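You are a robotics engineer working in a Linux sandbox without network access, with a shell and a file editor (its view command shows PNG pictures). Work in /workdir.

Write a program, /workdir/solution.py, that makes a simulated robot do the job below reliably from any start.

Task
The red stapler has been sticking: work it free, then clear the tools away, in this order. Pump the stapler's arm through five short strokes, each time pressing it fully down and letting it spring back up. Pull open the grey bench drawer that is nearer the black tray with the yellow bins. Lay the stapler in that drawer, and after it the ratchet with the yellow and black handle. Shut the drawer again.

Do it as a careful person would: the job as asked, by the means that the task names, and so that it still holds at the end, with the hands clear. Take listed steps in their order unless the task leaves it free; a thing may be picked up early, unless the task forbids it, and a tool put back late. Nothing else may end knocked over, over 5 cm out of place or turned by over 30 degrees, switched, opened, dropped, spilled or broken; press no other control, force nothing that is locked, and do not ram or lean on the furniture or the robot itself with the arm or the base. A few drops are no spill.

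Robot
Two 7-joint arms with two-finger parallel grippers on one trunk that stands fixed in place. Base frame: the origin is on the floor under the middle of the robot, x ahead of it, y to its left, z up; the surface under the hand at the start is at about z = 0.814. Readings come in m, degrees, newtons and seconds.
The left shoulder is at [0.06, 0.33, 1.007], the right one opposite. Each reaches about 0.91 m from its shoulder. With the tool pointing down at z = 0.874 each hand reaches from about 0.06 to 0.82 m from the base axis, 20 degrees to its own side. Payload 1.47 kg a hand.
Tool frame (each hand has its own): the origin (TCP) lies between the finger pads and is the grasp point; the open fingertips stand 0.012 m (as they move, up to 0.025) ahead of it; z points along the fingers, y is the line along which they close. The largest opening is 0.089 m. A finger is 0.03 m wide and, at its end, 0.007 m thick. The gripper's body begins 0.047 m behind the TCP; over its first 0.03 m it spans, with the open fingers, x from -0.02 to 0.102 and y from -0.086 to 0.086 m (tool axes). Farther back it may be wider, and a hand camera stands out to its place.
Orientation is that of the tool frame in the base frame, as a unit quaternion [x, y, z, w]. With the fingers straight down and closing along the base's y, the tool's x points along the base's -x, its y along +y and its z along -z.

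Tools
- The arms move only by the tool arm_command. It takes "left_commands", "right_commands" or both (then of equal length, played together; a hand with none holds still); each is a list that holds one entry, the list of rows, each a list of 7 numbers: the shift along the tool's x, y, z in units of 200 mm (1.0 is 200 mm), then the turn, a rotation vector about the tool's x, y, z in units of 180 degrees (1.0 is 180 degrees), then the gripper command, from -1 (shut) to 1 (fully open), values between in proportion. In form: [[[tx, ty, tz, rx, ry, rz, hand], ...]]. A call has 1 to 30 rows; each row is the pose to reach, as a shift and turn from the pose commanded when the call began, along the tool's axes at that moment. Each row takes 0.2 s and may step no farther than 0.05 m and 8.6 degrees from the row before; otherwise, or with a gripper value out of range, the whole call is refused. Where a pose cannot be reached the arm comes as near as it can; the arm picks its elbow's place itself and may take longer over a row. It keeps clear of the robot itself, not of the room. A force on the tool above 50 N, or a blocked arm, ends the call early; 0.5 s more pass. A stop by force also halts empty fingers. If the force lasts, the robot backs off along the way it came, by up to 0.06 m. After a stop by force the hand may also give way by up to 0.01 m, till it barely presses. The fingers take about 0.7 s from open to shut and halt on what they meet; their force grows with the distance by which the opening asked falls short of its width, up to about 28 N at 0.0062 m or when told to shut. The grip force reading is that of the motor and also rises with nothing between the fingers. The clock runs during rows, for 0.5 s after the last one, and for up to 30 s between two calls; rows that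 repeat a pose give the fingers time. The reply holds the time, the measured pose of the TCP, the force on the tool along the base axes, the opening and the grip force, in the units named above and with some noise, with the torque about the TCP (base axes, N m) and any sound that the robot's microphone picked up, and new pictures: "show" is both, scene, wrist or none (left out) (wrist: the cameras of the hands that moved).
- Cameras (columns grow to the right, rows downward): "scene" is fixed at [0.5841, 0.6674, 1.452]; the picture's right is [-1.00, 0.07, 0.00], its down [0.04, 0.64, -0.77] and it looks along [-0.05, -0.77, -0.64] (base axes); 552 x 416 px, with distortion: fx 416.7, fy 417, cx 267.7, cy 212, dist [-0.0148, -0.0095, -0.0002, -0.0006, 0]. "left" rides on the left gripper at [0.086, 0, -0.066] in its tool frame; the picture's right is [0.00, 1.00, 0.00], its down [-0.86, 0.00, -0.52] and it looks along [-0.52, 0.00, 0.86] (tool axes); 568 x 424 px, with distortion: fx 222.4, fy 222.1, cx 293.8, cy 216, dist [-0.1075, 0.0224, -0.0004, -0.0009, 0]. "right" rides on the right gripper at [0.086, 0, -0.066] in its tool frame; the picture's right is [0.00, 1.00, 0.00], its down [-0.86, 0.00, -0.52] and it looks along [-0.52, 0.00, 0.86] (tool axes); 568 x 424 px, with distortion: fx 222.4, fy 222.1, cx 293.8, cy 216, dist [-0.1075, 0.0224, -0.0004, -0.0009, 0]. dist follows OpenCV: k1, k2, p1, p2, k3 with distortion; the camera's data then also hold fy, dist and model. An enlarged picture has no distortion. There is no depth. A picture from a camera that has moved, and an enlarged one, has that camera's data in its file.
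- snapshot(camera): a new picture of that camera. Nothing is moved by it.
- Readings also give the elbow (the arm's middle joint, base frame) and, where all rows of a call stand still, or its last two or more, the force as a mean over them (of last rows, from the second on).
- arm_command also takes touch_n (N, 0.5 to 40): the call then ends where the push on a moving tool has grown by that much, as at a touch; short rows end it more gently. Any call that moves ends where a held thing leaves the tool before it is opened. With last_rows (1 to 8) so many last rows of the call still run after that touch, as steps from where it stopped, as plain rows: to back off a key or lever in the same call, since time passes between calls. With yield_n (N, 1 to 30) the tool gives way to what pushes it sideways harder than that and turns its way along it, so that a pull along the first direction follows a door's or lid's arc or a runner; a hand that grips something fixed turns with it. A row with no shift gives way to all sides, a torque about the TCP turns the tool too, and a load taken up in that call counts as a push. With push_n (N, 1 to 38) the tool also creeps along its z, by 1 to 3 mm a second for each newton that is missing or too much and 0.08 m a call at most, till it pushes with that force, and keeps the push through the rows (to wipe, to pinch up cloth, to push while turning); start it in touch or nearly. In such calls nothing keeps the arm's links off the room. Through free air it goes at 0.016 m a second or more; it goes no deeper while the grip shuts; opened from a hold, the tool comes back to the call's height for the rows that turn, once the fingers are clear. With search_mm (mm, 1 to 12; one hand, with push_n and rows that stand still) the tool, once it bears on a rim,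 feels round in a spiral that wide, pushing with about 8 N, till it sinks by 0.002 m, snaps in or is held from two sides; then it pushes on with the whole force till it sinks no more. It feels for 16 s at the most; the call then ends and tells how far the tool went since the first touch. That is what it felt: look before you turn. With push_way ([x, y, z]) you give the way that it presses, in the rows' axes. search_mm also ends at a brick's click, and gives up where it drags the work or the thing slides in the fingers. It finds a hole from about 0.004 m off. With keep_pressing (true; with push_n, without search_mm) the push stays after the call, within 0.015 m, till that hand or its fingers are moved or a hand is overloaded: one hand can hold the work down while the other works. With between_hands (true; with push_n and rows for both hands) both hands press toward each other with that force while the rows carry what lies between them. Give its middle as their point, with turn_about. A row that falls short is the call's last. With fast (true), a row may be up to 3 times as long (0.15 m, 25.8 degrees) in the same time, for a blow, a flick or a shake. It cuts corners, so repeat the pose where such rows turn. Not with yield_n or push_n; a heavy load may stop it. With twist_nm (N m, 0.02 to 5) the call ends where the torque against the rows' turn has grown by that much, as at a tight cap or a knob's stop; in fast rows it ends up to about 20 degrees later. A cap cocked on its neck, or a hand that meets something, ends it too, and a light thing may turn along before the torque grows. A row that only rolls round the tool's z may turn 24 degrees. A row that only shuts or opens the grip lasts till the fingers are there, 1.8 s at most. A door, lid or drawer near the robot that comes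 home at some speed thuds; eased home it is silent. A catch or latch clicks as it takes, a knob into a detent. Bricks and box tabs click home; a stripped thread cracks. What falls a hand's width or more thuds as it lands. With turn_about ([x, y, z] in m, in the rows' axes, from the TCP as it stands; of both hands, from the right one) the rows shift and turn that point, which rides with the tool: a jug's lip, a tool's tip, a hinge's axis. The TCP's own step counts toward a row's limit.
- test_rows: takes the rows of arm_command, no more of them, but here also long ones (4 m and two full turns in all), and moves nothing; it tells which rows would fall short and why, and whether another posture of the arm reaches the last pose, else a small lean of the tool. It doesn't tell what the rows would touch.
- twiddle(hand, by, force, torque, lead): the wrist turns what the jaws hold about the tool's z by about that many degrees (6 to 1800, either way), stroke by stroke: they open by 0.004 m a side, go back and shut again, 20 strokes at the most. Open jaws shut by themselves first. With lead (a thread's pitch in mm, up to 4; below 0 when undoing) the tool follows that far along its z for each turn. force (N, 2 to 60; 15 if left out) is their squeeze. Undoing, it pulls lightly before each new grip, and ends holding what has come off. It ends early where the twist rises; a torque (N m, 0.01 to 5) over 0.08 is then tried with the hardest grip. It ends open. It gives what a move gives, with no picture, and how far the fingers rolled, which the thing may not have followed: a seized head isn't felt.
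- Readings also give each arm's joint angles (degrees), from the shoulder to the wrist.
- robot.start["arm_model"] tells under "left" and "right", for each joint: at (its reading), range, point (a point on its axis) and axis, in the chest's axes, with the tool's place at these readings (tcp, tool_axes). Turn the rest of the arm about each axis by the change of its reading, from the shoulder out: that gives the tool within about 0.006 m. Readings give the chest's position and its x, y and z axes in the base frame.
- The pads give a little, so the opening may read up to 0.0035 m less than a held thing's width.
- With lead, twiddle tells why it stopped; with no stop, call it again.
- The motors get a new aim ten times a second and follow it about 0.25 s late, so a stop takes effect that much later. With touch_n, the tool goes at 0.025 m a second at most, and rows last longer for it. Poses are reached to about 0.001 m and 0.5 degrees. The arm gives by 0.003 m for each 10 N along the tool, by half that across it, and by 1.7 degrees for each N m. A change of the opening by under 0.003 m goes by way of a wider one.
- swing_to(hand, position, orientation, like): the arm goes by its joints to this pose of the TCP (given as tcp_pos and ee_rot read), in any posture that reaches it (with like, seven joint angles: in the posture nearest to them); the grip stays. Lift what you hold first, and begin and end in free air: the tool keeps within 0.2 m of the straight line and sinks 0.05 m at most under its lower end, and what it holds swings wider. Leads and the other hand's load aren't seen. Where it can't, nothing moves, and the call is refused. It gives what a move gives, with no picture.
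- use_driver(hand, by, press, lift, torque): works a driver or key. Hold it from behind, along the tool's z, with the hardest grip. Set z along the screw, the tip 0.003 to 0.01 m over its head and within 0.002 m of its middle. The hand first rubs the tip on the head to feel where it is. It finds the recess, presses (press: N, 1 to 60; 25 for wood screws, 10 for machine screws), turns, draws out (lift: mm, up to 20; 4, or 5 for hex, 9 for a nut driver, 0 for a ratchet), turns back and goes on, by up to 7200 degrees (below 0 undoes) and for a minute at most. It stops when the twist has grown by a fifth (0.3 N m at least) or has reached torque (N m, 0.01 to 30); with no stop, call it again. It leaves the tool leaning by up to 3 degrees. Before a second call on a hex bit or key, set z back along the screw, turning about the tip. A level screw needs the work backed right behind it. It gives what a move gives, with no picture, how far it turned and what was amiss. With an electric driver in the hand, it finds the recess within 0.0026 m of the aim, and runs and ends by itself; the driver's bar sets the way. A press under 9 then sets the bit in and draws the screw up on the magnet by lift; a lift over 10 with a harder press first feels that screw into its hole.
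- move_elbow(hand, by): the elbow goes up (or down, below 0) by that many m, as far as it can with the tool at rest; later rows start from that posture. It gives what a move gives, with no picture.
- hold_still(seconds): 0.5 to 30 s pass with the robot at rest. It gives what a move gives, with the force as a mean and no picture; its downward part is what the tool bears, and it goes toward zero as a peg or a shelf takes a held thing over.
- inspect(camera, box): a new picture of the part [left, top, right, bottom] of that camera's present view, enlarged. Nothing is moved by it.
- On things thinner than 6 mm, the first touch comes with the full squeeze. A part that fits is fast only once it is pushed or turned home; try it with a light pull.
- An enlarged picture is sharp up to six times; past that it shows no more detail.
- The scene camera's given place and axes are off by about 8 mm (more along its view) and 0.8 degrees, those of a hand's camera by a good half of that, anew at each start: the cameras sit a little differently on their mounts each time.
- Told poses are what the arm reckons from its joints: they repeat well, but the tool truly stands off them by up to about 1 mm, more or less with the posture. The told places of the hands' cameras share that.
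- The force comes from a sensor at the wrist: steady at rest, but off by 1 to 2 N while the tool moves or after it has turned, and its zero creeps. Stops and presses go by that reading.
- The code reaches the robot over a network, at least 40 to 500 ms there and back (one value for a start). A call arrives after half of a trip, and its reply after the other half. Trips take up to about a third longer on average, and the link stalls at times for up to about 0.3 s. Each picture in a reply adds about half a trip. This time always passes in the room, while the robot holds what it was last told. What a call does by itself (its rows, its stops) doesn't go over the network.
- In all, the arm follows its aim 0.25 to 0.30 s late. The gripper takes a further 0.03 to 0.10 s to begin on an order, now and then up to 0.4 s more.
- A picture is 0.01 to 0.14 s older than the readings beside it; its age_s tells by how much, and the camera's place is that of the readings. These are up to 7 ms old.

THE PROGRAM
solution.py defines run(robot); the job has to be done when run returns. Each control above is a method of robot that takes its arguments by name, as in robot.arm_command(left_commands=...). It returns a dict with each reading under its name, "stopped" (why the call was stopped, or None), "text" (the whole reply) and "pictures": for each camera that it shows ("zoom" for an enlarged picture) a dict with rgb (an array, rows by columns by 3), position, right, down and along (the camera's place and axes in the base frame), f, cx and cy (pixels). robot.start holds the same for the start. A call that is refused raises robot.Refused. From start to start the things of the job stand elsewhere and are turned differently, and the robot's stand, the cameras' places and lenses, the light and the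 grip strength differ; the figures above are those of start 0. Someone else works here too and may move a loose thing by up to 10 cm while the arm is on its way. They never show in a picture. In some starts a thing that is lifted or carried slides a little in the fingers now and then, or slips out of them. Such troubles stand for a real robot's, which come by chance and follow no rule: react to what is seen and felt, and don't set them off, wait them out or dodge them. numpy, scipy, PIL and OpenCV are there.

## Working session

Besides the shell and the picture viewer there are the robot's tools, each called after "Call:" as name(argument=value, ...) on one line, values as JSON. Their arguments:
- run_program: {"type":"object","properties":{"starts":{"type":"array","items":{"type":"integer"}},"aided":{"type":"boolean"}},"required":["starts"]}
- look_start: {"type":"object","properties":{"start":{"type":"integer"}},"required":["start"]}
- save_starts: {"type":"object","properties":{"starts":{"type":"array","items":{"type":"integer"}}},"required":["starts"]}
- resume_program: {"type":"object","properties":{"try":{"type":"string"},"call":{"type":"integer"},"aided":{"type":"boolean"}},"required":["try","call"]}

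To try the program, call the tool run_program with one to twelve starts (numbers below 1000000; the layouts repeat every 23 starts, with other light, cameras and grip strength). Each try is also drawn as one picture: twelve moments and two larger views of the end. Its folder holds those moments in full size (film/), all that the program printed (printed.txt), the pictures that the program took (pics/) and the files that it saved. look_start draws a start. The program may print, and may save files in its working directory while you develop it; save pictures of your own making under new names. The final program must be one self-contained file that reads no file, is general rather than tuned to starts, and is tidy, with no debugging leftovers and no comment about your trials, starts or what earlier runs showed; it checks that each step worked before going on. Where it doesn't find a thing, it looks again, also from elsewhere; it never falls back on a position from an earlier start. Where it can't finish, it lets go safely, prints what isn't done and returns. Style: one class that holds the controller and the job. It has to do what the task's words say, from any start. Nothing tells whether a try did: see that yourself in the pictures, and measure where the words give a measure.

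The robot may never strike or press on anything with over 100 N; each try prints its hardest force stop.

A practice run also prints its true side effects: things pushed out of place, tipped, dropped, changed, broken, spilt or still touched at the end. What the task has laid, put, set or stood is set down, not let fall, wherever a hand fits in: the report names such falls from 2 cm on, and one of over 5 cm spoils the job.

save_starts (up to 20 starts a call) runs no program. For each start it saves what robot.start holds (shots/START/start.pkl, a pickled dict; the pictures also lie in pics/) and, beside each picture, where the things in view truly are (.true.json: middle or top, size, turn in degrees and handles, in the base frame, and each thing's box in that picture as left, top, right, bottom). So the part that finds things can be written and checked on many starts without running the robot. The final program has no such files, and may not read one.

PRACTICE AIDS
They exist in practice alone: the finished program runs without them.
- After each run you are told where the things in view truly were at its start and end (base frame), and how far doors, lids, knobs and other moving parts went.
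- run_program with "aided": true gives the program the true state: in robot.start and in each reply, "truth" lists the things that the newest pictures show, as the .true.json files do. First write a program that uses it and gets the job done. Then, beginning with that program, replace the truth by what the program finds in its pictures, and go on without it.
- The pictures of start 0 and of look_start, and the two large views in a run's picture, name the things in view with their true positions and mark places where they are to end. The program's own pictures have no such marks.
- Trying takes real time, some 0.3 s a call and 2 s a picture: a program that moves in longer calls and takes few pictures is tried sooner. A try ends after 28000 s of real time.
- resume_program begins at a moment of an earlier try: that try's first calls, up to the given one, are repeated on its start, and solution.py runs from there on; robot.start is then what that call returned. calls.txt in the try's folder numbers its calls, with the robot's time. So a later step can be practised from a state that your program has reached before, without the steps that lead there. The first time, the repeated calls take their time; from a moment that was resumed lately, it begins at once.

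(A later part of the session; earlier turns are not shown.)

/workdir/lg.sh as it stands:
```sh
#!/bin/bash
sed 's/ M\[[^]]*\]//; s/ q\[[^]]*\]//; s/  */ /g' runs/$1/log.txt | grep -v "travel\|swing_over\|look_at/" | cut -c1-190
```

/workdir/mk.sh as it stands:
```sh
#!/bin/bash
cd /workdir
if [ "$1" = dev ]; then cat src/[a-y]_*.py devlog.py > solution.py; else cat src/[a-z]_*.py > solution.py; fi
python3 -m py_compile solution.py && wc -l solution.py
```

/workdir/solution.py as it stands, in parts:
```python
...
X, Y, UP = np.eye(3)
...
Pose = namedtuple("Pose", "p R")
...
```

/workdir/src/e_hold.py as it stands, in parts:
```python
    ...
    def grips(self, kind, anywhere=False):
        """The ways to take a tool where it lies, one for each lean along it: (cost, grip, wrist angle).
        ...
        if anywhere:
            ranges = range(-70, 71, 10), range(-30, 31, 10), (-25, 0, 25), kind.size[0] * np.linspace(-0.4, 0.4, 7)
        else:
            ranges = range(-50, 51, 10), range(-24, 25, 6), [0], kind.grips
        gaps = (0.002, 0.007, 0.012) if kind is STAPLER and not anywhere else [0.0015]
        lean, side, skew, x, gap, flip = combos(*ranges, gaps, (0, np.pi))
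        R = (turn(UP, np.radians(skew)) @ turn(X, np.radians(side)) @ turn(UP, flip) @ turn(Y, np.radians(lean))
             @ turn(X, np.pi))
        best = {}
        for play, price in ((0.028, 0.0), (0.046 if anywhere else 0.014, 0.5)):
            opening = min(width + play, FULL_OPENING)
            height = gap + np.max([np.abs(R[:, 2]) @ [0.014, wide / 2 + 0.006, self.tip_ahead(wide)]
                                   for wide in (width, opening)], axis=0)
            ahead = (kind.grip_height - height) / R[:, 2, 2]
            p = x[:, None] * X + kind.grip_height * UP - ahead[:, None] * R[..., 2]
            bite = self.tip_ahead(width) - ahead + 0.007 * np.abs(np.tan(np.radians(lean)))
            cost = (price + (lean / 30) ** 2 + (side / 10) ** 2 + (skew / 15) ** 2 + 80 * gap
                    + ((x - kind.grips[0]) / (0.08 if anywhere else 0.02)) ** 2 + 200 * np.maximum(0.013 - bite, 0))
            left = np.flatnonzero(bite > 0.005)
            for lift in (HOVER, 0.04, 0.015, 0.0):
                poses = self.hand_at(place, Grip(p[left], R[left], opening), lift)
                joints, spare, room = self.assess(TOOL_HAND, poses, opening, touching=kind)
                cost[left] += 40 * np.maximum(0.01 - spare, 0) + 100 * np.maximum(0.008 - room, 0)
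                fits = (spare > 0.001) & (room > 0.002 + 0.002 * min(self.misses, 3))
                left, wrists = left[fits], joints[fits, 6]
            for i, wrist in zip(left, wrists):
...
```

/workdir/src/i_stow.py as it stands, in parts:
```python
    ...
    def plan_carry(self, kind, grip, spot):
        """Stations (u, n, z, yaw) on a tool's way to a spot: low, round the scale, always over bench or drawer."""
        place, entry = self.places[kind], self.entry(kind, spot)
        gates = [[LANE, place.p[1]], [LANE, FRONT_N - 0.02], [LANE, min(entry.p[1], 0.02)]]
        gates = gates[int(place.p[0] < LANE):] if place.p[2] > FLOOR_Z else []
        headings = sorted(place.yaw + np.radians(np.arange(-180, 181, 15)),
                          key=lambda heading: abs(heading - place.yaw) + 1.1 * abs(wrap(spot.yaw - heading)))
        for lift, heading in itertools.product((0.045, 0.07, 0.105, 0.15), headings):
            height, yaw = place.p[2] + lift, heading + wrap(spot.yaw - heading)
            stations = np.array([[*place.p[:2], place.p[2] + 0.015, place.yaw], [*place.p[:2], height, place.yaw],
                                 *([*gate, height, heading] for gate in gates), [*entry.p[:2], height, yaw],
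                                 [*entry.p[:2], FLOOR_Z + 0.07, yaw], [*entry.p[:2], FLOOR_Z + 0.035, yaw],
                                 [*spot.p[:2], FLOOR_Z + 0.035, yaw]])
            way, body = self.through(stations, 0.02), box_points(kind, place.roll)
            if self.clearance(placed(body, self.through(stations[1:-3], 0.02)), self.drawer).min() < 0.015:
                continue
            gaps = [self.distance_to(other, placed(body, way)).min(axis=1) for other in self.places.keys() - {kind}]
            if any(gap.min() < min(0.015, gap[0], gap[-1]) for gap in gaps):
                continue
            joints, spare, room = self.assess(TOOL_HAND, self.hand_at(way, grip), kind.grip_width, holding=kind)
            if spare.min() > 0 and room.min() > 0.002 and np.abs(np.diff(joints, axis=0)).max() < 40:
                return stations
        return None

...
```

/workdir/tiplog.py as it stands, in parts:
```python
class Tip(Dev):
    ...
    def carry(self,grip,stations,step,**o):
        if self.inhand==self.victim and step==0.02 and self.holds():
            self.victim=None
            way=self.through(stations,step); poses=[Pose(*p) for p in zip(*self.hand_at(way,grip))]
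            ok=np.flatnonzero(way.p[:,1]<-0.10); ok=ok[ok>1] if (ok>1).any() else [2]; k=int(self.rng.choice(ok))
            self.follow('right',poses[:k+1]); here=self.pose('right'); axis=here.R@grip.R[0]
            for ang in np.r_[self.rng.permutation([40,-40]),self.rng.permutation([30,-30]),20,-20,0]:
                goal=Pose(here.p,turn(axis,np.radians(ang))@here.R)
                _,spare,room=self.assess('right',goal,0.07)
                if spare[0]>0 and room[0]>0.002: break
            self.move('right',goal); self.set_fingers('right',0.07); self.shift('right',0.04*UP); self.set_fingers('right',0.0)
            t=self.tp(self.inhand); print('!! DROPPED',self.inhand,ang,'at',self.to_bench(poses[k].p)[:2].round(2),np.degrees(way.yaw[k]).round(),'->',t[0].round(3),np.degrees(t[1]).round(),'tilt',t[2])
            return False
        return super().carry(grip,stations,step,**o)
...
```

```bash
cd /workdir && python3 - <<'P'
def sub(f,a,b):
    s=open(f).read(); assert s.count(a)==1,(f,a); open(f,'w').write(s.replace(a,b))
sub('src/i_stow.py','''        for lift, heading in itertools.product((0.045, 0.07, 0.105, 0.15), headings):''','''        # A stapler on its side is held only lightly, and may hang down from the fingers.
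        lifts = (0.125, 0.15, 0.10, 0.07) if place.roll else (0.045, 0.07, 0.105, 0.15)
        for lift, heading in itertools.product(lifts, headings):''')
sub('tiplog.py','np.r_[self.rng.permutation([40,-40]),','np.r_[self.rng.permutation([56,-56]),self.rng.permutation([48,-48]),self.rng.permutation([40,-40]),')
sub('tiplog.py',"goal=Pose(here.p,","goal=Pose(here.p+0.02*UP,")
P
./mk.sh dev; cat tiplog.py >> solution.py
cat > tiprep.sh <<'P'
#!/bin/bash
for d in runs/$1_*; do echo "${d:5} $(cat $d/printed.txt) $(grep -h '^!!\|^END\|plan \|left the tool' $d/log.txt | sed -n '/DROPPED/,$p' | sed 's/(array.*//; s/ F\[.*STOP.*/ LEFT/; s/plan x.* h /h/; s/!! TROUBLE the //; s/!! DROPPED stapler//; s/ratchet \[.*//; s/stapler did not get to the drawer//; s/  */ /g' | paste -sd';')"; done
P
chmod +x tiprep.sh
```

```text
1306 solution.py
```

Call:
run_program(starts=[1,2,7,10,11,15,20,22], aided=true)

```text
start 1: the program ran to its end; ended at 147 s after 69 calls; force stops 0; side effects: none; picture: runs/028_start1/film.png
truly, at the start (base frame, m): stapler arm middle [0.722, -0.348, 0.867], turned to -0.0 degrees (shut 0.0, open 9.0); right bench drawer middle [0.945, -0.053, 0.679], slid to 0.0 (shut 0.0, open 0.36); stapler middle [0.723, -0.348, 0.842], turned 172.0 degrees; ratchet middle [0.627, -0.21, 0.842], turned 38.0 degrees; parts bin middle [0.449, -0.638, 0.877], turned -134.0 degrees; parts bin middle [0.568, -0.521, 0.877], turned -135.0 degrees
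truly, at the end (base frame, m): stapler arm middle [0.703, 0.047, 0.69], turned to -0.0 degrees (shut 0.0, open 9.0); right bench drawer middle [0.699, 0.194, 0.679], slid to 0.3487 (shut 0.0, open 0.36); stapler middle [0.704, 0.048, 0.665], turned -136.0 degrees; bench drawer2 top [0.764, 0.129, 0.649], turned -135.0 degrees; ratchet middle [0.627, -0.21, 0.842], turned 38.0 degrees; parts bin middle [0.449, -0.638, 0.877], turned -134.0 degrees; parts bin middle [0.568, -0.521, 0.877], turned -135.0 degrees
truly, parts that move: stapler arm turns from 0 (shut) to 9 (open) degrees: -0 at the start, -0 to -0 on the way, -0 at the end; right bench drawer slides from 0 (shut) to 360 (open) mm: 0 at the start, 0 to 348.7 on the way, 348.7 at the end; tare key slides from 0 (shut) to 2 (open) mm: -0 at the start, -0 to -0 on the way, -0 at the end; scale power key slides from 0 (shut) to 2 (open) mm: -0 at the start, -0 to -0 on the way, -0 at the end; remote power key slides from 0 (shut) to 2 (open) mm: -0 at the start, -0 to -0 on the way, -0 at the end; down key slides from 0 (shut) to 2 (open) mm: -0 at the start, -0 to -0 on the way, -0 at the end; lift key slides from 0 (shut) to 2 (open) mm: -0 at the start, -0 to -0 on the way, -0 at the end; come key slides from 0 (shut) to 2 (open) mm: -0 at the start, -0 to -0 on the way, -0 at the end

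start 2: the program ran to its end; ended at 344 s after 151 calls; force stops 0; side effects: none; picture: runs/028_start2/film.png
truly, at the start (base frame, m): stapler arm middle [0.764, -0.137, 0.867], turned to -0.0 degrees (shut 0.0, open 9.0); right bench drawer middle [0.981, -0.018, 0.679], slid to 0.0 (shut 0.0, open 0.36); stapler middle [0.763, -0.136, 0.842], turned -15.0 degrees; ratchet middle [0.627, -0.28, 0.842], turned 147.0 degrees
truly, at the end (base frame, m): stapler arm middle [0.706, 0.092, 0.667], turned to -0.0 degrees (shut 0.0, open 9.0); right bench drawer middle [0.737, 0.227, 0.679], slid to 0.3454 (shut 0.0, open 0.36); stapler middle [0.724, 0.074, 0.668], turned 48.0 degrees; bench drawer2 top [0.801, 0.162, 0.649], turned -135.0 degrees; ratchet middle [0.627, -0.28, 0.842], turned 147.0 degrees; parts bin middle [0.484, -0.603, 0.877], turned -134.0 degrees; parts bin middle [0.603, -0.486, 0.877], turned -135.0 degrees
truly, parts that move: stapler arm turns from 0 (shut) to 9 (open) degrees: -0 at the start, -0 to 7.5 on the way, -0 at the end; right bench drawer slides from 0 (shut) to 360 (open) mm: 0 at the start, 0 to 345.4 on the way, 345.4 at the end; tare key slides from 0 (shut) to 2 (open) mm: -0 at the start, -0 to -0 on the way, -0 at the end; scale power key slides from 0 (shut) to 2 (open) mm: -0 at the start, -0 to -0 on the way, -0 at the end; remote power key slides from 0 (shut) to 2 (open) mm: -0 at the start, -0 to -0 on the way, -0 at the end; down key slides from 0 (shut) to 2 (open) mm: -0 at the start, -0 to -0 on the way, -0 at the end; lift key slides from 0 (shut) to 2 (open) mm: -0 at the start, -0 to -0 on the way, -0 at the end; come key slides from 0 (shut) to 2 (open) mm: -0 at the start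, -0 to -0 on the way, -0 at the end

start 7: the program ran to its end; ended at 201 s after 96 calls; force stops 0; side effects: none; picture: runs/028_start7/film.png
truly, at the start (base frame, m): stapler arm middle [0.749, -0.349, 0.867], turned to -0.0 degrees (shut 0.0, open 9.0); right bench drawer middle [0.839, -0.088, 0.679], slid to 0.0 (shut 0.0, open 0.36); stapler middle [0.75, -0.35, 0.842], turned 139.0 degrees; ratchet middle [0.656, -0.401, 0.842], turned 137.0 degrees; parts bin middle [0.343, -0.674, 0.877], turned -134.0 degrees; parts bin middle [0.462, -0.556, 0.877], turned -135.0 degrees
truly, at the end (base frame, m): stapler arm middle [0.673, 0.146, 0.667], turned to -0.0 degrees (shut 0.0, open 9.0); right bench drawer middle [0.594, 0.157, 0.679], slid to 0.3467 (shut 0.0, open 0.36); stapler middle [0.679, 0.122, 0.668], turned -168.0 degrees; bench drawer2 top [0.659, 0.092, 0.649], turned -135.0 degrees; ratchet middle [0.656, -0.401, 0.842], turned 137.0 degrees; parts bin middle [0.462, -0.556, 0.877], turned -135.0 degrees; parts bin middle [0.343, -0.674, 0.877], turned -134.0 degrees
truly, parts that move: stapler arm turns from 0 (shut) to 9 (open) degrees: -0 at the start, -0 to 2.9 on the way, -0 at the end; right bench drawer slides from 0 (shut) to 360 (open) mm: 0 at the start, 0 to 346.7 on the way, 346.7 at the end; tare key slides from 0 (shut) to 2 (open) mm: -0 at the start, -0 to -0 on the way, -0 at the end; scale power key slides from 0 (shut) to 2 (open) mm: -0 at the start, -0 to -0 on the way, -0 at the end; down key slides from 0 (shut) to 2 (open) mm: -0 at the start, -0 to -0 on the way, -0 at the end; remote power key slides from 0 (shut) to 2 (open) mm: -0 at the start, -0 to -0 on the way, -0 at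 the end; come key slides from 0 (shut) to 2 (open) mm: -0 at the start, -0 to -0 on the way, -0 at the end; go key slides from 0 (shut) to 2 (open) mm: -0 at the start, -0 to -0 on the way, -0 at the end

start 10: the program ran to its end; ended at 178 s after 82 calls; force stops 0; side effects: none; picture: runs/028_start10/film.png
truly, at the start (base frame, m): stapler arm middle [0.836, -0.107, 0.867], turned to -0.0 degrees (shut 0.0, open 9.0); right bench drawer middle [0.706, 0.181, 0.679], slid to 0.0 (shut 0.0, open 0.36); stapler middle [0.835, -0.108, 0.842], turned 40.0 degrees; ratchet middle [0.695, -0.261, 0.842], turned -34.0 degrees; scale power key middle [0.622, 0.14, 0.869], slid to -0.0 (shut 0.0, open 0.002); tare key middle [0.622, 0.1, 0.869], slid to -0.0 (shut 0.0, open 0.002)
truly, at the end (base frame, m): stapler arm middle [0.504, 0.184, 0.671], turned to -0.0 degrees (shut 0.0, open 9.0); right bench drawer middle [0.487, 0.181, 0.679], slid to 0.2194 (shut 0.0, open 0.36); stapler middle [0.511, 0.208, 0.673], turned -20.0 degrees; bench drawer2 top [0.578, 0.181, 0.649], turned -90.0 degrees; ratchet middle [0.695, -0.261, 0.842], turned -34.0 degrees; nut middle [0.63, 0.623, 0.844], turned 25.0 degrees; bolt middle [0.658, 0.457, 0.839], turned 66.0 degrees; nut middle [0.664, 0.604, 0.844], turned -90.0 degrees; nut middle [0.658, 0.632, 0.844], turned 2.0 degrees; nut middle [0.652, 0.665, 0.844], turned -21.0 degrees; steel parts dish middle [0.66, 0.635, 0.847], turned -90.0 degrees; bolt middle [0.684, 0.507, 0.839], turned -176.0 degrees
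truly, parts that move: stapler arm turns from 0 (shut) to 9 (open) degrees: -0 at the start, -0 to 7.3 on the way, -0 at the end; right bench drawer slides from 0 (shut) to 360 (open) mm: 0 at the start, 0 to 219.4 on the way, 219.4 at the end; scale power key slides from 0 (shut) to 2 (open) mm: -0 at the start, -0 to -0 on the way, -0 at the end; tare key slides from 0 (shut) to 2 (open) mm: -0 at the start, -0 to -0 on the way, -0 at the end; remote power key slides from 0 (shut) to 2 (open) mm: -0 at the start, -0 to -0 on the way, -0 at the end; down key slides from 0 (shut) to 2 (open) mm: -0 at the start, -0 to -0 on the way, -0 at the end; lift key slides from 0 (shut) to 2 (open) mm: -0 at the start, -0 to -0 on the way, -0 at the end; come key slides from 0 (shut) to 2 (open) mm: -0 at the start, -0 to -0 on the way, -0 at the end

start 11: the program ran to its end; ended at 169 s after 76 calls; force stops 0; side effects: none; picture: runs/028_start11/film.png
truly, at the start (base frame, m): stapler arm middle [0.821, -0.157, 0.867], turned to -0.0 degrees (shut 0.0, open 9.0); right bench drawer middle [0.945, 0.018, 0.679], slid to 0.0 (shut 0.0, open 0.36); stapler middle [0.822, -0.158, 0.842], turned 154.0 degrees; ratchet middle [0.71, -0.293, 0.842], turned 162.0 degrees; parts bin middle [0.449, -0.568, 0.877], turned -134.0 degrees; parts bin middle [0.568, -0.45, 0.877], turned -135.0 degrees
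truly, at the end (base frame, m): stapler arm middle [0.669, 0.122, 0.667], turned to -0.0 degrees (shut 0.0, open 9.0); right bench drawer middle [0.702, 0.261, 0.679], slid to 0.3438 (shut 0.0, open 0.36); stapler middle [0.687, 0.104, 0.668], turned -138.0 degrees; bench drawer2 top [0.767, 0.196, 0.649], turned -135.0 degrees; ratchet middle [0.71, -0.293, 0.842], turned 162.0 degrees; parts bin middle [0.449, -0.568, 0.877], turned -134.0 degrees; parts bin middle [0.568, -0.45, 0.877], turned -135.0 degrees
truly, parts that move: stapler arm turns from 0 (shut) to 9 (open) degrees: -0 at the start, -0 to 6.6 on the way, -0 at the end; right bench drawer slides from 0 (shut) to 360 (open) mm: 0 at the start, 0 to 343.8 on the way, 343.8 at the end; tare key slides from 0 (shut) to 2 (open) mm: -0 at the start, -0 to -0 on the way, -0 at the end; scale power key slides from 0 (shut) to 2 (open) mm: -0 at the start, -0 to -0 on the way, -0 at the end; remote power key slides from 0 (shut) to 2 (open) mm: -0 at the start, -0 to -0 on the way, -0 at the end; down key slides from 0 (shut) to 2 (open) mm: -0 at the start, -0 to -0 on the way, -0 at the end; lift key slides from 0 (shut) to 2 (open) mm: -0 at the start, -0 to -0 on the way, -0 at the end; come key slides from 0 (shut) to 2 (open) mm: -0 at the start, -0 to -0 on the way, -0 at the end

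start 15: the program ran to its end; ended at 173 s after 71 calls; force stops 0; side effects: none; picture: runs/028_start15/film.png
truly, at the start (base frame, m): stapler arm middle [0.556, -0.288, 0.867], turned to -0.0 degrees (shut 0.0, open 9.0); right bench drawer middle [0.875, -0.053, 0.679], slid to 0.0 (shut 0.0, open 0.36); stapler middle [0.555, -0.289, 0.842], turned 52.0 degrees; ratchet middle [0.698, -0.388, 0.842], turned 70.0 degrees; parts bin middle [0.497, -0.521, 0.877], turned -135.0 degrees; parts bin middle [0.378, -0.638, 0.877], turned -134.0 degrees; tare key middle [0.758, -0.051, 0.869], slid to -0.0 (shut 0.0, open 0.002)
truly, at the end (base frame, m): stapler arm middle [0.639, 0.047, 0.667], turned to -0.0 degrees (shut 0.0, open 9.0); right bench drawer middle [0.63, 0.192, 0.679], slid to 0.3466 (shut 0.0, open 0.36); stapler middle [0.617, 0.06, 0.668], turned 57.0 degrees; bench drawer2 top [0.694, 0.127, 0.649], turned -135.0 degrees; ratchet middle [0.698, -0.388, 0.842], turned 70.0 degrees; parts bin middle [0.378, -0.638, 0.877], turned -134.0 degrees; parts bin middle [0.497, -0.521, 0.877], turned -135.0 degrees
truly, parts that move: stapler arm turns from 0 (shut) to 9 (open) degrees: -0 at the start, -0 to 5.5 on the way, -0 at the end; right bench drawer slides from 0 (shut) to 360 (open) mm: 0 at the start, 0 to 346.6 on the way, 346.6 at the end; tare key slides from 0 (shut) to 2 (open) mm: -0 at the start, -0 to -0 on the way, -0 at the end; remote power key slides from 0 (shut) to 2 (open) mm: -0 at the start, -0 to -0 on the way, -0 at the end; scale power key slides from 0 (shut) to 2 (open) mm: -0 at the start, -0 to -0 on the way, -0 at the end; down key slides from 0 (shut) to 2 (open) mm: -0 at the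 start, -0 to -0 on the way, -0 at the end; lift key slides from 0 (shut) to 2 (open) mm: -0 at the start, -0 to -0 on the way, -0 at the end; come key slides from 0 (shut) to 2 (open) mm: -0 at the start, -0 to -0 on the way, -0 at the end

start 20: the program ran to its end; ended at 243 s after 115 calls; force stops 0; side effects: none; picture: runs/028_start20/film.png
truly, at the start (base frame, m): stapler arm middle [0.882, -0.09, 0.867], turned to -0.0 degrees (shut 0.0, open 9.0); right bench drawer middle [0.706, 0.081, 0.679], slid to 0.0 (shut 0.0, open 0.36); stapler middle [0.883, -0.09, 0.842], turned 171.0 degrees; ratchet middle [0.805, -0.188, 0.842], turned -10.0 degrees; scale power key middle [0.622, 0.04, 0.869], slid to -0.0 (shut 0.0, open 0.002); tare key middle [0.622, 0.0, 0.869], slid to -0.0 (shut 0.0, open 0.002); parts scale middle [0.725, 0.115, 0.863], turned -90.0 degrees
truly, at the end (base frame, m): stapler arm middle [0.43, -0.036, 0.69], turned to -0.0 degrees (shut 0.0, open 9.0); right bench drawer middle [0.485, 0.081, 0.679], slid to 0.2216 (shut 0.0, open 0.36); stapler middle [0.431, -0.037, 0.665], turned 119.0 degrees; bench drawer2 top [0.576, 0.081, 0.649], turned -90.0 degrees; ratchet middle [0.805, -0.188, 0.842], turned -10.0 degrees; nut middle [0.63, 0.523, 0.844], turned 25.0 degrees; print key middle [0.655, 0.655, 0.901], slid to -0.0 (shut 0.0, open 0.002); nut middle [0.652, 0.565, 0.844], turned -21.0 degrees; nut middle [0.658, 0.532, 0.844], turned 2.0 degrees; steel parts dish middle [0.66, 0.535, 0.847], turned -90.0 degrees; printer power key middle [0.655, 0.735, 0.901], slid to -0.0 (shut 0.0, open 0.002); nut middle [0.69, 0.546, 0.844], turned -44.0 degrees
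truly, parts that move: stapler arm turns from 0 (shut) to 9 (open) degrees: -0 at the start, -0 to 1.3 on the way, -0 at the end; right bench drawer slides from 0 (shut) to 360 (open) mm: 0 at the start, 0 to 221.6 on the way, 221.6 at the end; scale power key slides from 0 (shut) to 2 (open) mm: -0 at the start, -0 to -0 on the way, -0 at the end; tare key slides from 0 (shut) to 2 (open) mm: -0 at the start, -0 to -0 on the way, -0 at the end; print key slides from 0 (shut) to 2 (open) mm: -0 at the start, -0 to -0 on the way, -0 at the end; printer power key slides from 0 (shut) to 2 (open) mm: -0 at the start, -0 to -0 on the way, -0 at the end; remote power key slides from 0 (shut) to 2 (open) mm: -0 at the start, -0 to -0 on the way, -0 at the end; come key slides from 0 (shut) to 2 (open) mm: -0 at the start, -0 to -0 on the way, -0 at the end

start 22: the program ran to its end; ended at 176 s after 91 calls; force stops 0; side effects: none; picture: runs/028_start22/film.png
truly, at the start (base frame, m): stapler arm middle [0.593, -0.507, 0.867], turned to -0.0 degrees (shut 0.0, open 9.0); right bench drawer middle [0.698, -0.23, 0.679], slid to 0.0 (shut 0.0, open 0.36); stapler middle [0.593, -0.508, 0.842], turned 101.0 degrees; ratchet middle [0.695, -0.733, 0.842], turned 8.0 degrees; tare key middle [0.582, -0.228, 0.869], slid to -0.0 (shut 0.0, open 0.002); parts bin middle [0.321, -0.698, 0.877], turned -135.0 degrees; scale power key middle [0.61, -0.2, 0.869], slid to -0.0 (shut 0.0, open 0.002)
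truly, at the end (base frame, m): stapler arm middle [0.612, 0.008, 0.667], turned to -0.0 degrees (shut 0.0, open 9.0); right bench drawer middle [0.468, 0.0, 0.679], slid to 0.3249 (shut 0.0, open 0.36); stapler middle [0.588, 0.015, 0.668], turned 71.0 degrees; bench drawer2 top [0.533, -0.065, 0.649], turned -135.0 degrees; ratchet middle [0.695, -0.733, 0.842], turned 8.0 degrees; parts bin middle [0.321, -0.698, 0.877], turned -135.0 degrees; parts bin middle [0.202, -0.815, 0.877], turned -134.0 degrees
truly, parts that move: stapler arm turns from 0 (shut) to 9 (open) degrees: -0 at the start, -0 to 5.9 on the way, -0 at the end; right bench drawer slides from 0 (shut) to 360 (open) mm: 0 at the start, 0 to 324.9 on the way, 324.9 at the end; tare key slides from 0 (shut) to 2 (open) mm: -0 at the start, -0 to -0 on the way, -0 at the end; scale power key slides from 0 (shut) to 2 (open) mm: -0 at the start, -0 to -0 on the way, -0 at the end; remote power key slides from 0 (shut) to 2 (open) mm: -0 at the start, -0 to -0 on the way, -0 at the end; down key slides from 0 (shut) to 2 (open) mm: -0 at the start, -0 to -0 on the way, -0 at the end; lift key slides from 0 (shut) to 2 (open) mm: -0 at the start, -0 to -0 on the way, -0 at the end; come key slides from 0 (shut) to 2 (open) mm: -0 at the start, -0 to -0 on the way, -0 at the end
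```

```bash
cd /workdir && ./tiprep.sh 028
```

```text
028_start1   -56 at [-0.32 -0.19] -57.0 -> [-0.292 -0.202 0.826] -22.0 tilt 0;; h0.896 4.0s;END stapler [-0.098 0.042 0.649] tilt 0 
028_start10   56 at [-0.29 -0.33] 130.0 -> [-0.324 -0.365 0.825] 129.0 tilt 91;; h0.951 12.8s;END stapler [ 0.027 -0.005 0.646] tilt 95 
028_start11   56 at [-0.21 -0.19] -71.0 -> [-0.19 -0.196 0.9 ] -84.0 tilt 35;; h0.951 4.2s;END stapler [-0.121 0.045 0.648] tilt 91 
028_start15   56 at [-0.28 -0.1 ] -165.0 -> [-0.283 -0.106 0.825] -174.0 tilt 91;; h0.926 4.6s;END stapler [-0.103 0.061 0.648] tilt 91 
028_start2   -56 at [-0.2 -0.18] 115.0 -> [-0.17 -0.158 0.825] 107.0 tilt 91;; plan FETCH ;stapler is no longer where it was; plan FETCH ;85 t189.5 r fetch/shift n27 [-0.1881 -0.09 0.8584] LEFT; h0.926 4.1s;101 t221.8 r carry/carry n26 [-0.1693 -0.1339 0.8977] LEFT;; plan FETCH ;fingers did not get round the stapler; plan FETCH ; h0.951 4.4s;END stapler [-0.117 0.045 0.648] tilt 91 
028_start20   -30 at [-0.16 -0.2 ] -133.0 -> [-0.179 -0.232 0.826] -126.0 tilt 0;; h0.931 4.6s;88 t180.1 r carry/carry n30 [-0.1811 -0.2356 0.9571] LEFT;; h0.931 2.9s;END stapler [-0.119 0.075 0.649] tilt 0 
028_start22   56 at [-0.26 -0.3 ] -121.0 -> [-0.263 -0.316 0.825] -133.0 tilt 91;; h0.951 3.6s;END stapler [0.094 0.052 0.648] tilt 91 
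028_start7   56 at [-0.19 -0.1 ] -73.0 -> [-0.184 -0.099 0.825] -84.0 tilt 91;; h0.896 4.4s;64 t131.8 r carry/carry n24 [-0.1845 -0.0472 0.9201] LEFT;; h0.926 4.1s;END stapler [0.036 0.061 0.648] tilt 91 
```

```bash
cd /workdir && for s in 7 2 10 11 15 22; do echo == $s; ./lg.sh 028_start$s | sed -n '/DROPPED/,$p' | grep -A1 "plan x\|take_hold/take_hold\|shut_on\|carry n[123][0-9]" | grep -v "^--\|set_fingers n2.*w0.0[78]\| see \|w0.06" | cut -c1-100 | paste -sd' ' | sed 's/ \([0-9]* t[0-9]\)/\n\1/g; s/ F\[[^]]*\]//g; s/ plan/\nplan/g' | cut -c1-140 | sed -n '/plan x/,$p' | head -12; done
```

```text
== 7
plan x-0.033 [ 0.17 -0. -0.98] [0.04 0.071] 330.0 h 0.896 4.4s
61 t128.0 r take_hold/take_hold n15 [-0.1737 -0.0631 0.8516] w0.0859   in hand [33. 14. 12.] tilt 91 z [0.825, 0.864] arm -0.0 gf 0.0
62 t129.4 r shut_on/set_fingers n2 [-0.174 -0.0633 0.8521] w0.0521 
64 t131.8 r carry/carry n24 [-0.1845 -0.0472 0.9201] w0.0486 STOP stopped in row   in hand [33. 1. 82.] tilt 91 z [0.825, 0.864] arm -0.0 gf
plan x-0.033 [ 0.17 0. -0.98] [0.04 0.071] 330.0 h 0.926 4.1s
81 t163.1 r take_hold/take_hold n15 [-0.1688 -0.0612 0.8511] w0.0859   in hand [-30. -14. 11.] tilt 91 z [0.825, 0.864] arm -0.0 gf 0.1
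82 t164.6 r shut_on/set_fingers n2 [-0.1694 -0.0612 0.8514] w0.0521 
84 t171.5 r carry/carry n30 [-0.0239 0.0799 0.9513] w0.0517   in hand [-31. -11. 15.] tilt 89 z [0.919, 0.965] arm 2.9 gf 5.7
86 t177.2 r carry/carry n19 [0.0124 0.0881 0.7452] w0.0517   in hand [-31. -10. 20.] tilt 89 z [0.692, 0.769] arm 2.8 gf 5.9
87 t179.8 r carry/carry n10 [0.0115 0.0866 0.7098] w0.0517   in hand [-31. -10. 20.] tilt 89 z [0.657, 0.734] arm 2.8 gf 5.5  in hand [ 17. 
== 2
plan x0.024 [-0.34 -0.2 -0.92] [-0.1 0.043] 150.0 h 0.926 4.1s
98 t216.9 r take_hold/take_hold n14 [-0.1721 -0.1308 0.8593] w0.072   in hand [21. 15. 20.] tilt 91 z [0.825, 0.864] arm -0.0 gf 0.1
99 t219.2 r shut_on/set_fingers n2 [-0.1714 -0.1307 0.8627] w0.0508 
101 t221.8 r carry/carry n26 [-0.1693 -0.1339 0.8977] w0.0497 STOP stopped in ro  in hand [15. 11. 40.] tilt 85 z [0.822, 0.906] arm 5.9 gf 
116 t254.0 r take_hold/take_hold n14 [-0.1379 -0.0898 0.8603] w0.086 STOP stopped i  in hand [34. 63. 38.] tilt 91 z [0.825, 0.864] arm -0.0
117 t255.9 r take_hold/take_hold n5 [-0.1375 -0.0898 0.9232] w0.086   in hand [ 4. 63. 92.] tilt 91 z [0.825, 0.864] arm -0.0 gf 0.1
124 t270.2 r take_hold/take_hold n14 [-0.1759 -0.0983 0.8582] w0.086   in hand [58. 16. 32.] tilt 91 z [0.825, 0.864] arm -0.0 gf 0.0
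125 t272.0 r shut_on/set_fingers n2 [-0.1758 -0.0984 0.86 ] w0.0504 
126 t278.3 r fetch/shift n27 [-0.3062 -0.0992 0.858 ] w0.0504  
plan x-0.004 [-0.34 0. -0.94] [-0.12 0.057] 180.0 h 0.951 4.4s
137 t303.8 r take_hold/take_hold n15 [-0.25 -0.1587 0.8531] w0.086   in hand [-5. 14. 7.] tilt 91 z [0.825, 0.864] arm -0.0 gf 0.1
138 t306.1 r shut_on/set_fingers n2 [-0.2504 -0.1595 0.8541] w0.0511 
== 10
plan x0.002 [-0.64 0.08 -0.76] [0.02 0.001] 75.0 h 0.951 12.8s
66 t134.2 r take_hold/take_hold n15 [-0.3352 -0.3716 0.8564] w0.0861   in hand [ -5. -14. 9.] tilt 91 z [0.825, 0.864] arm -0.0 gf 0.1
67 t135.7 r shut_on/set_fingers n2 [-0.335 -0.3717 0.8576] w0.0516 
69 t142.9 r carry/carry n30 [-0.1806 0.0219 0.9811] w0.0512   in hand [-4. -9. 19.] tilt 88 z [0.918, 1.008] arm 5.9 gf 6.2
70 t145.8 r carry/carry n11 [0.0362 0.0586 0.9815] w0.0512   in hand [-5. -9. 19.] tilt 88 z [0.918, 1.008] arm 5.9 gf 6.1
71 t150.8 r carry/carry n21 [0.0357 0.0593 0.7496] w0.0512   in hand [-5. -8. 19.] tilt 87 z [0.687, 0.776] arm 5.9 gf 5.3
72 t155.7 r carry/carry n21 [0.0219 0.0025 0.7156] w0.0512   in hand [-5. -8. 19.] tilt 87 z [0.652, 0.742] arm 5.9 gf 6.7  in hand [-147. -
== 11
plan x0.005 [ 0.34 -0. -0.94] [-0.12 0.057] 0.0 h 0.951 4.2s
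61 t131.0 r take_hold/take_hold n15 [-0.3414 -0.1695 0.8524] w0.0715   in hand [-7. 13. 5.] tilt 91 z [0.825, 0.864] arm -0.0 gf 0.0
62 t133.1 r shut_on/set_fingers n2 [-0.3407 -0.1684 0.8535] w0.0508 heard: thud 
64 t139.6 r carry/carry n26 [-0.1151 0.0556 0.9772] w0.0504   in hand [-10. 9. 13.] tilt 89 z [0.909, 1.014] arm 6.0 gf 4.7
65 t144.5 r carry/carry n21 [-0.1154 0.0577 0.7465] w0.0504   in hand [-10. 9. 13.] tilt 89 z [0.679, 0.783] arm 6.1 gf 5.0
66 t147.2 r carry/carry n10 [-0.1144 0.0572 0.7121] w0.0504   in hand [-9. 9. 13.] tilt 89 z [0.644, 0.749] arm 6.1 gf 4.9  in hand [-113. 1
== 15
plan x-0.006 [ 0. 0. -1.] [-0.1 0.05] 195.0 h 0.926 4.6s
57 t134.1 r take_hold/take_hold n15 [-0.2749 -0.1179 0.8494] w0.0885   in hand [ -7. -13. 4.] tilt 91 z [0.825, 0.864] arm -0.0 gf 0.0
58 t136.5 r shut_on/set_fingers n2 [-0.2748 -0.1178 0.8501] w0.0519 
60 t142.5 r carry/carry n22 [-0.0941 0.052 0.9475] w0.0507   in hand [-5. -9. 8.] tilt 89 z [0.909, 0.972] arm 5.5 gf 4.8
61 t147.4 r carry/carry n19 [-0.0941 0.0518 0.7419] w0.0507   in hand [-6. -8. 8.] tilt 89 z [0.704, 0.765] arm 5.5 gf 4.9
62 t150.3 r carry/carry n10 [-0.0938 0.0522 0.7074] w0.0507   in hand [-5. -9. 7.] tilt 89 z [0.669, 0.731] arm 5.5 gf 4.8  in hand [ -6. -1
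== 22
plan x-0.006 [ 0. 0. -1.] [0.1 0.043] 210.0 h 0.951 3.6s
76 t136.6 r take_hold/take_hold n15 [-0.2475 -0.3202 0.8496] w0.0859   in hand [ -7. -14. 5.] tilt 91 z [0.825, 0.864] arm -0.0 gf 0.0
77 t138.5 r shut_on/set_fingers n2 [-0.2478 -0.3198 0.8501] w0.0512 
79 t145.7 r carry/carry n30 [-0.0996 0.0281 0.974 ] w0.0508   in hand [ -6. -10. 6.] tilt 89 z [0.945, 0.991] arm 5.6 gf 5.0
80 t148.5 r carry/carry n11 [0.1054 0.0453 0.9752] w0.0508   in hand [-6. -9. 6.] tilt 89 z [0.946, 0.992] arm 5.6 gf 5.1
81 t153.4 r carry/carry n21 [0.1058 0.047 0.7417] w0.0508   in hand [ -6. -10. 7.] tilt 89 z [0.712, 0.759] arm 5.6 gf 5.5
82 t156.0 r carry/carry n10 [0.1055 0.0455 0.7076] w0.0508   in hand [-5. -9. 7.] tilt 89 z [0.677, 0.725] arm 5.6 gf 4.8  in hand [ -6. -11
```

```bash
cd /workdir && python3 - <<'P'
def sub(f,a,b):
    s=open(f).read(); assert s.count(a)==1,(f,a); open(f,'w').write(s.replace(a,b))
sub('src/e_hold.py','''((x - kind.grips[0]) / (0.08 if anywhere else 0.02)) ** 2''','''off_centre ** 2''')
sub('src/e_hold.py','''        best = {}
''','''        off_centre = (x - kind.grips[0]) / (0.08 if anywhere else 0.01 if place.roll else 0.02)
        best = {}
''')
P
awk 'length>120' src/*.py; ./mk.sh; python3 -m pyflakes solution.py 2>/dev/null; grep -c "truth\|pickle" solution.py; cp solution.py sol_final_v4.py
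```

```text
1250 solution.py
0
```

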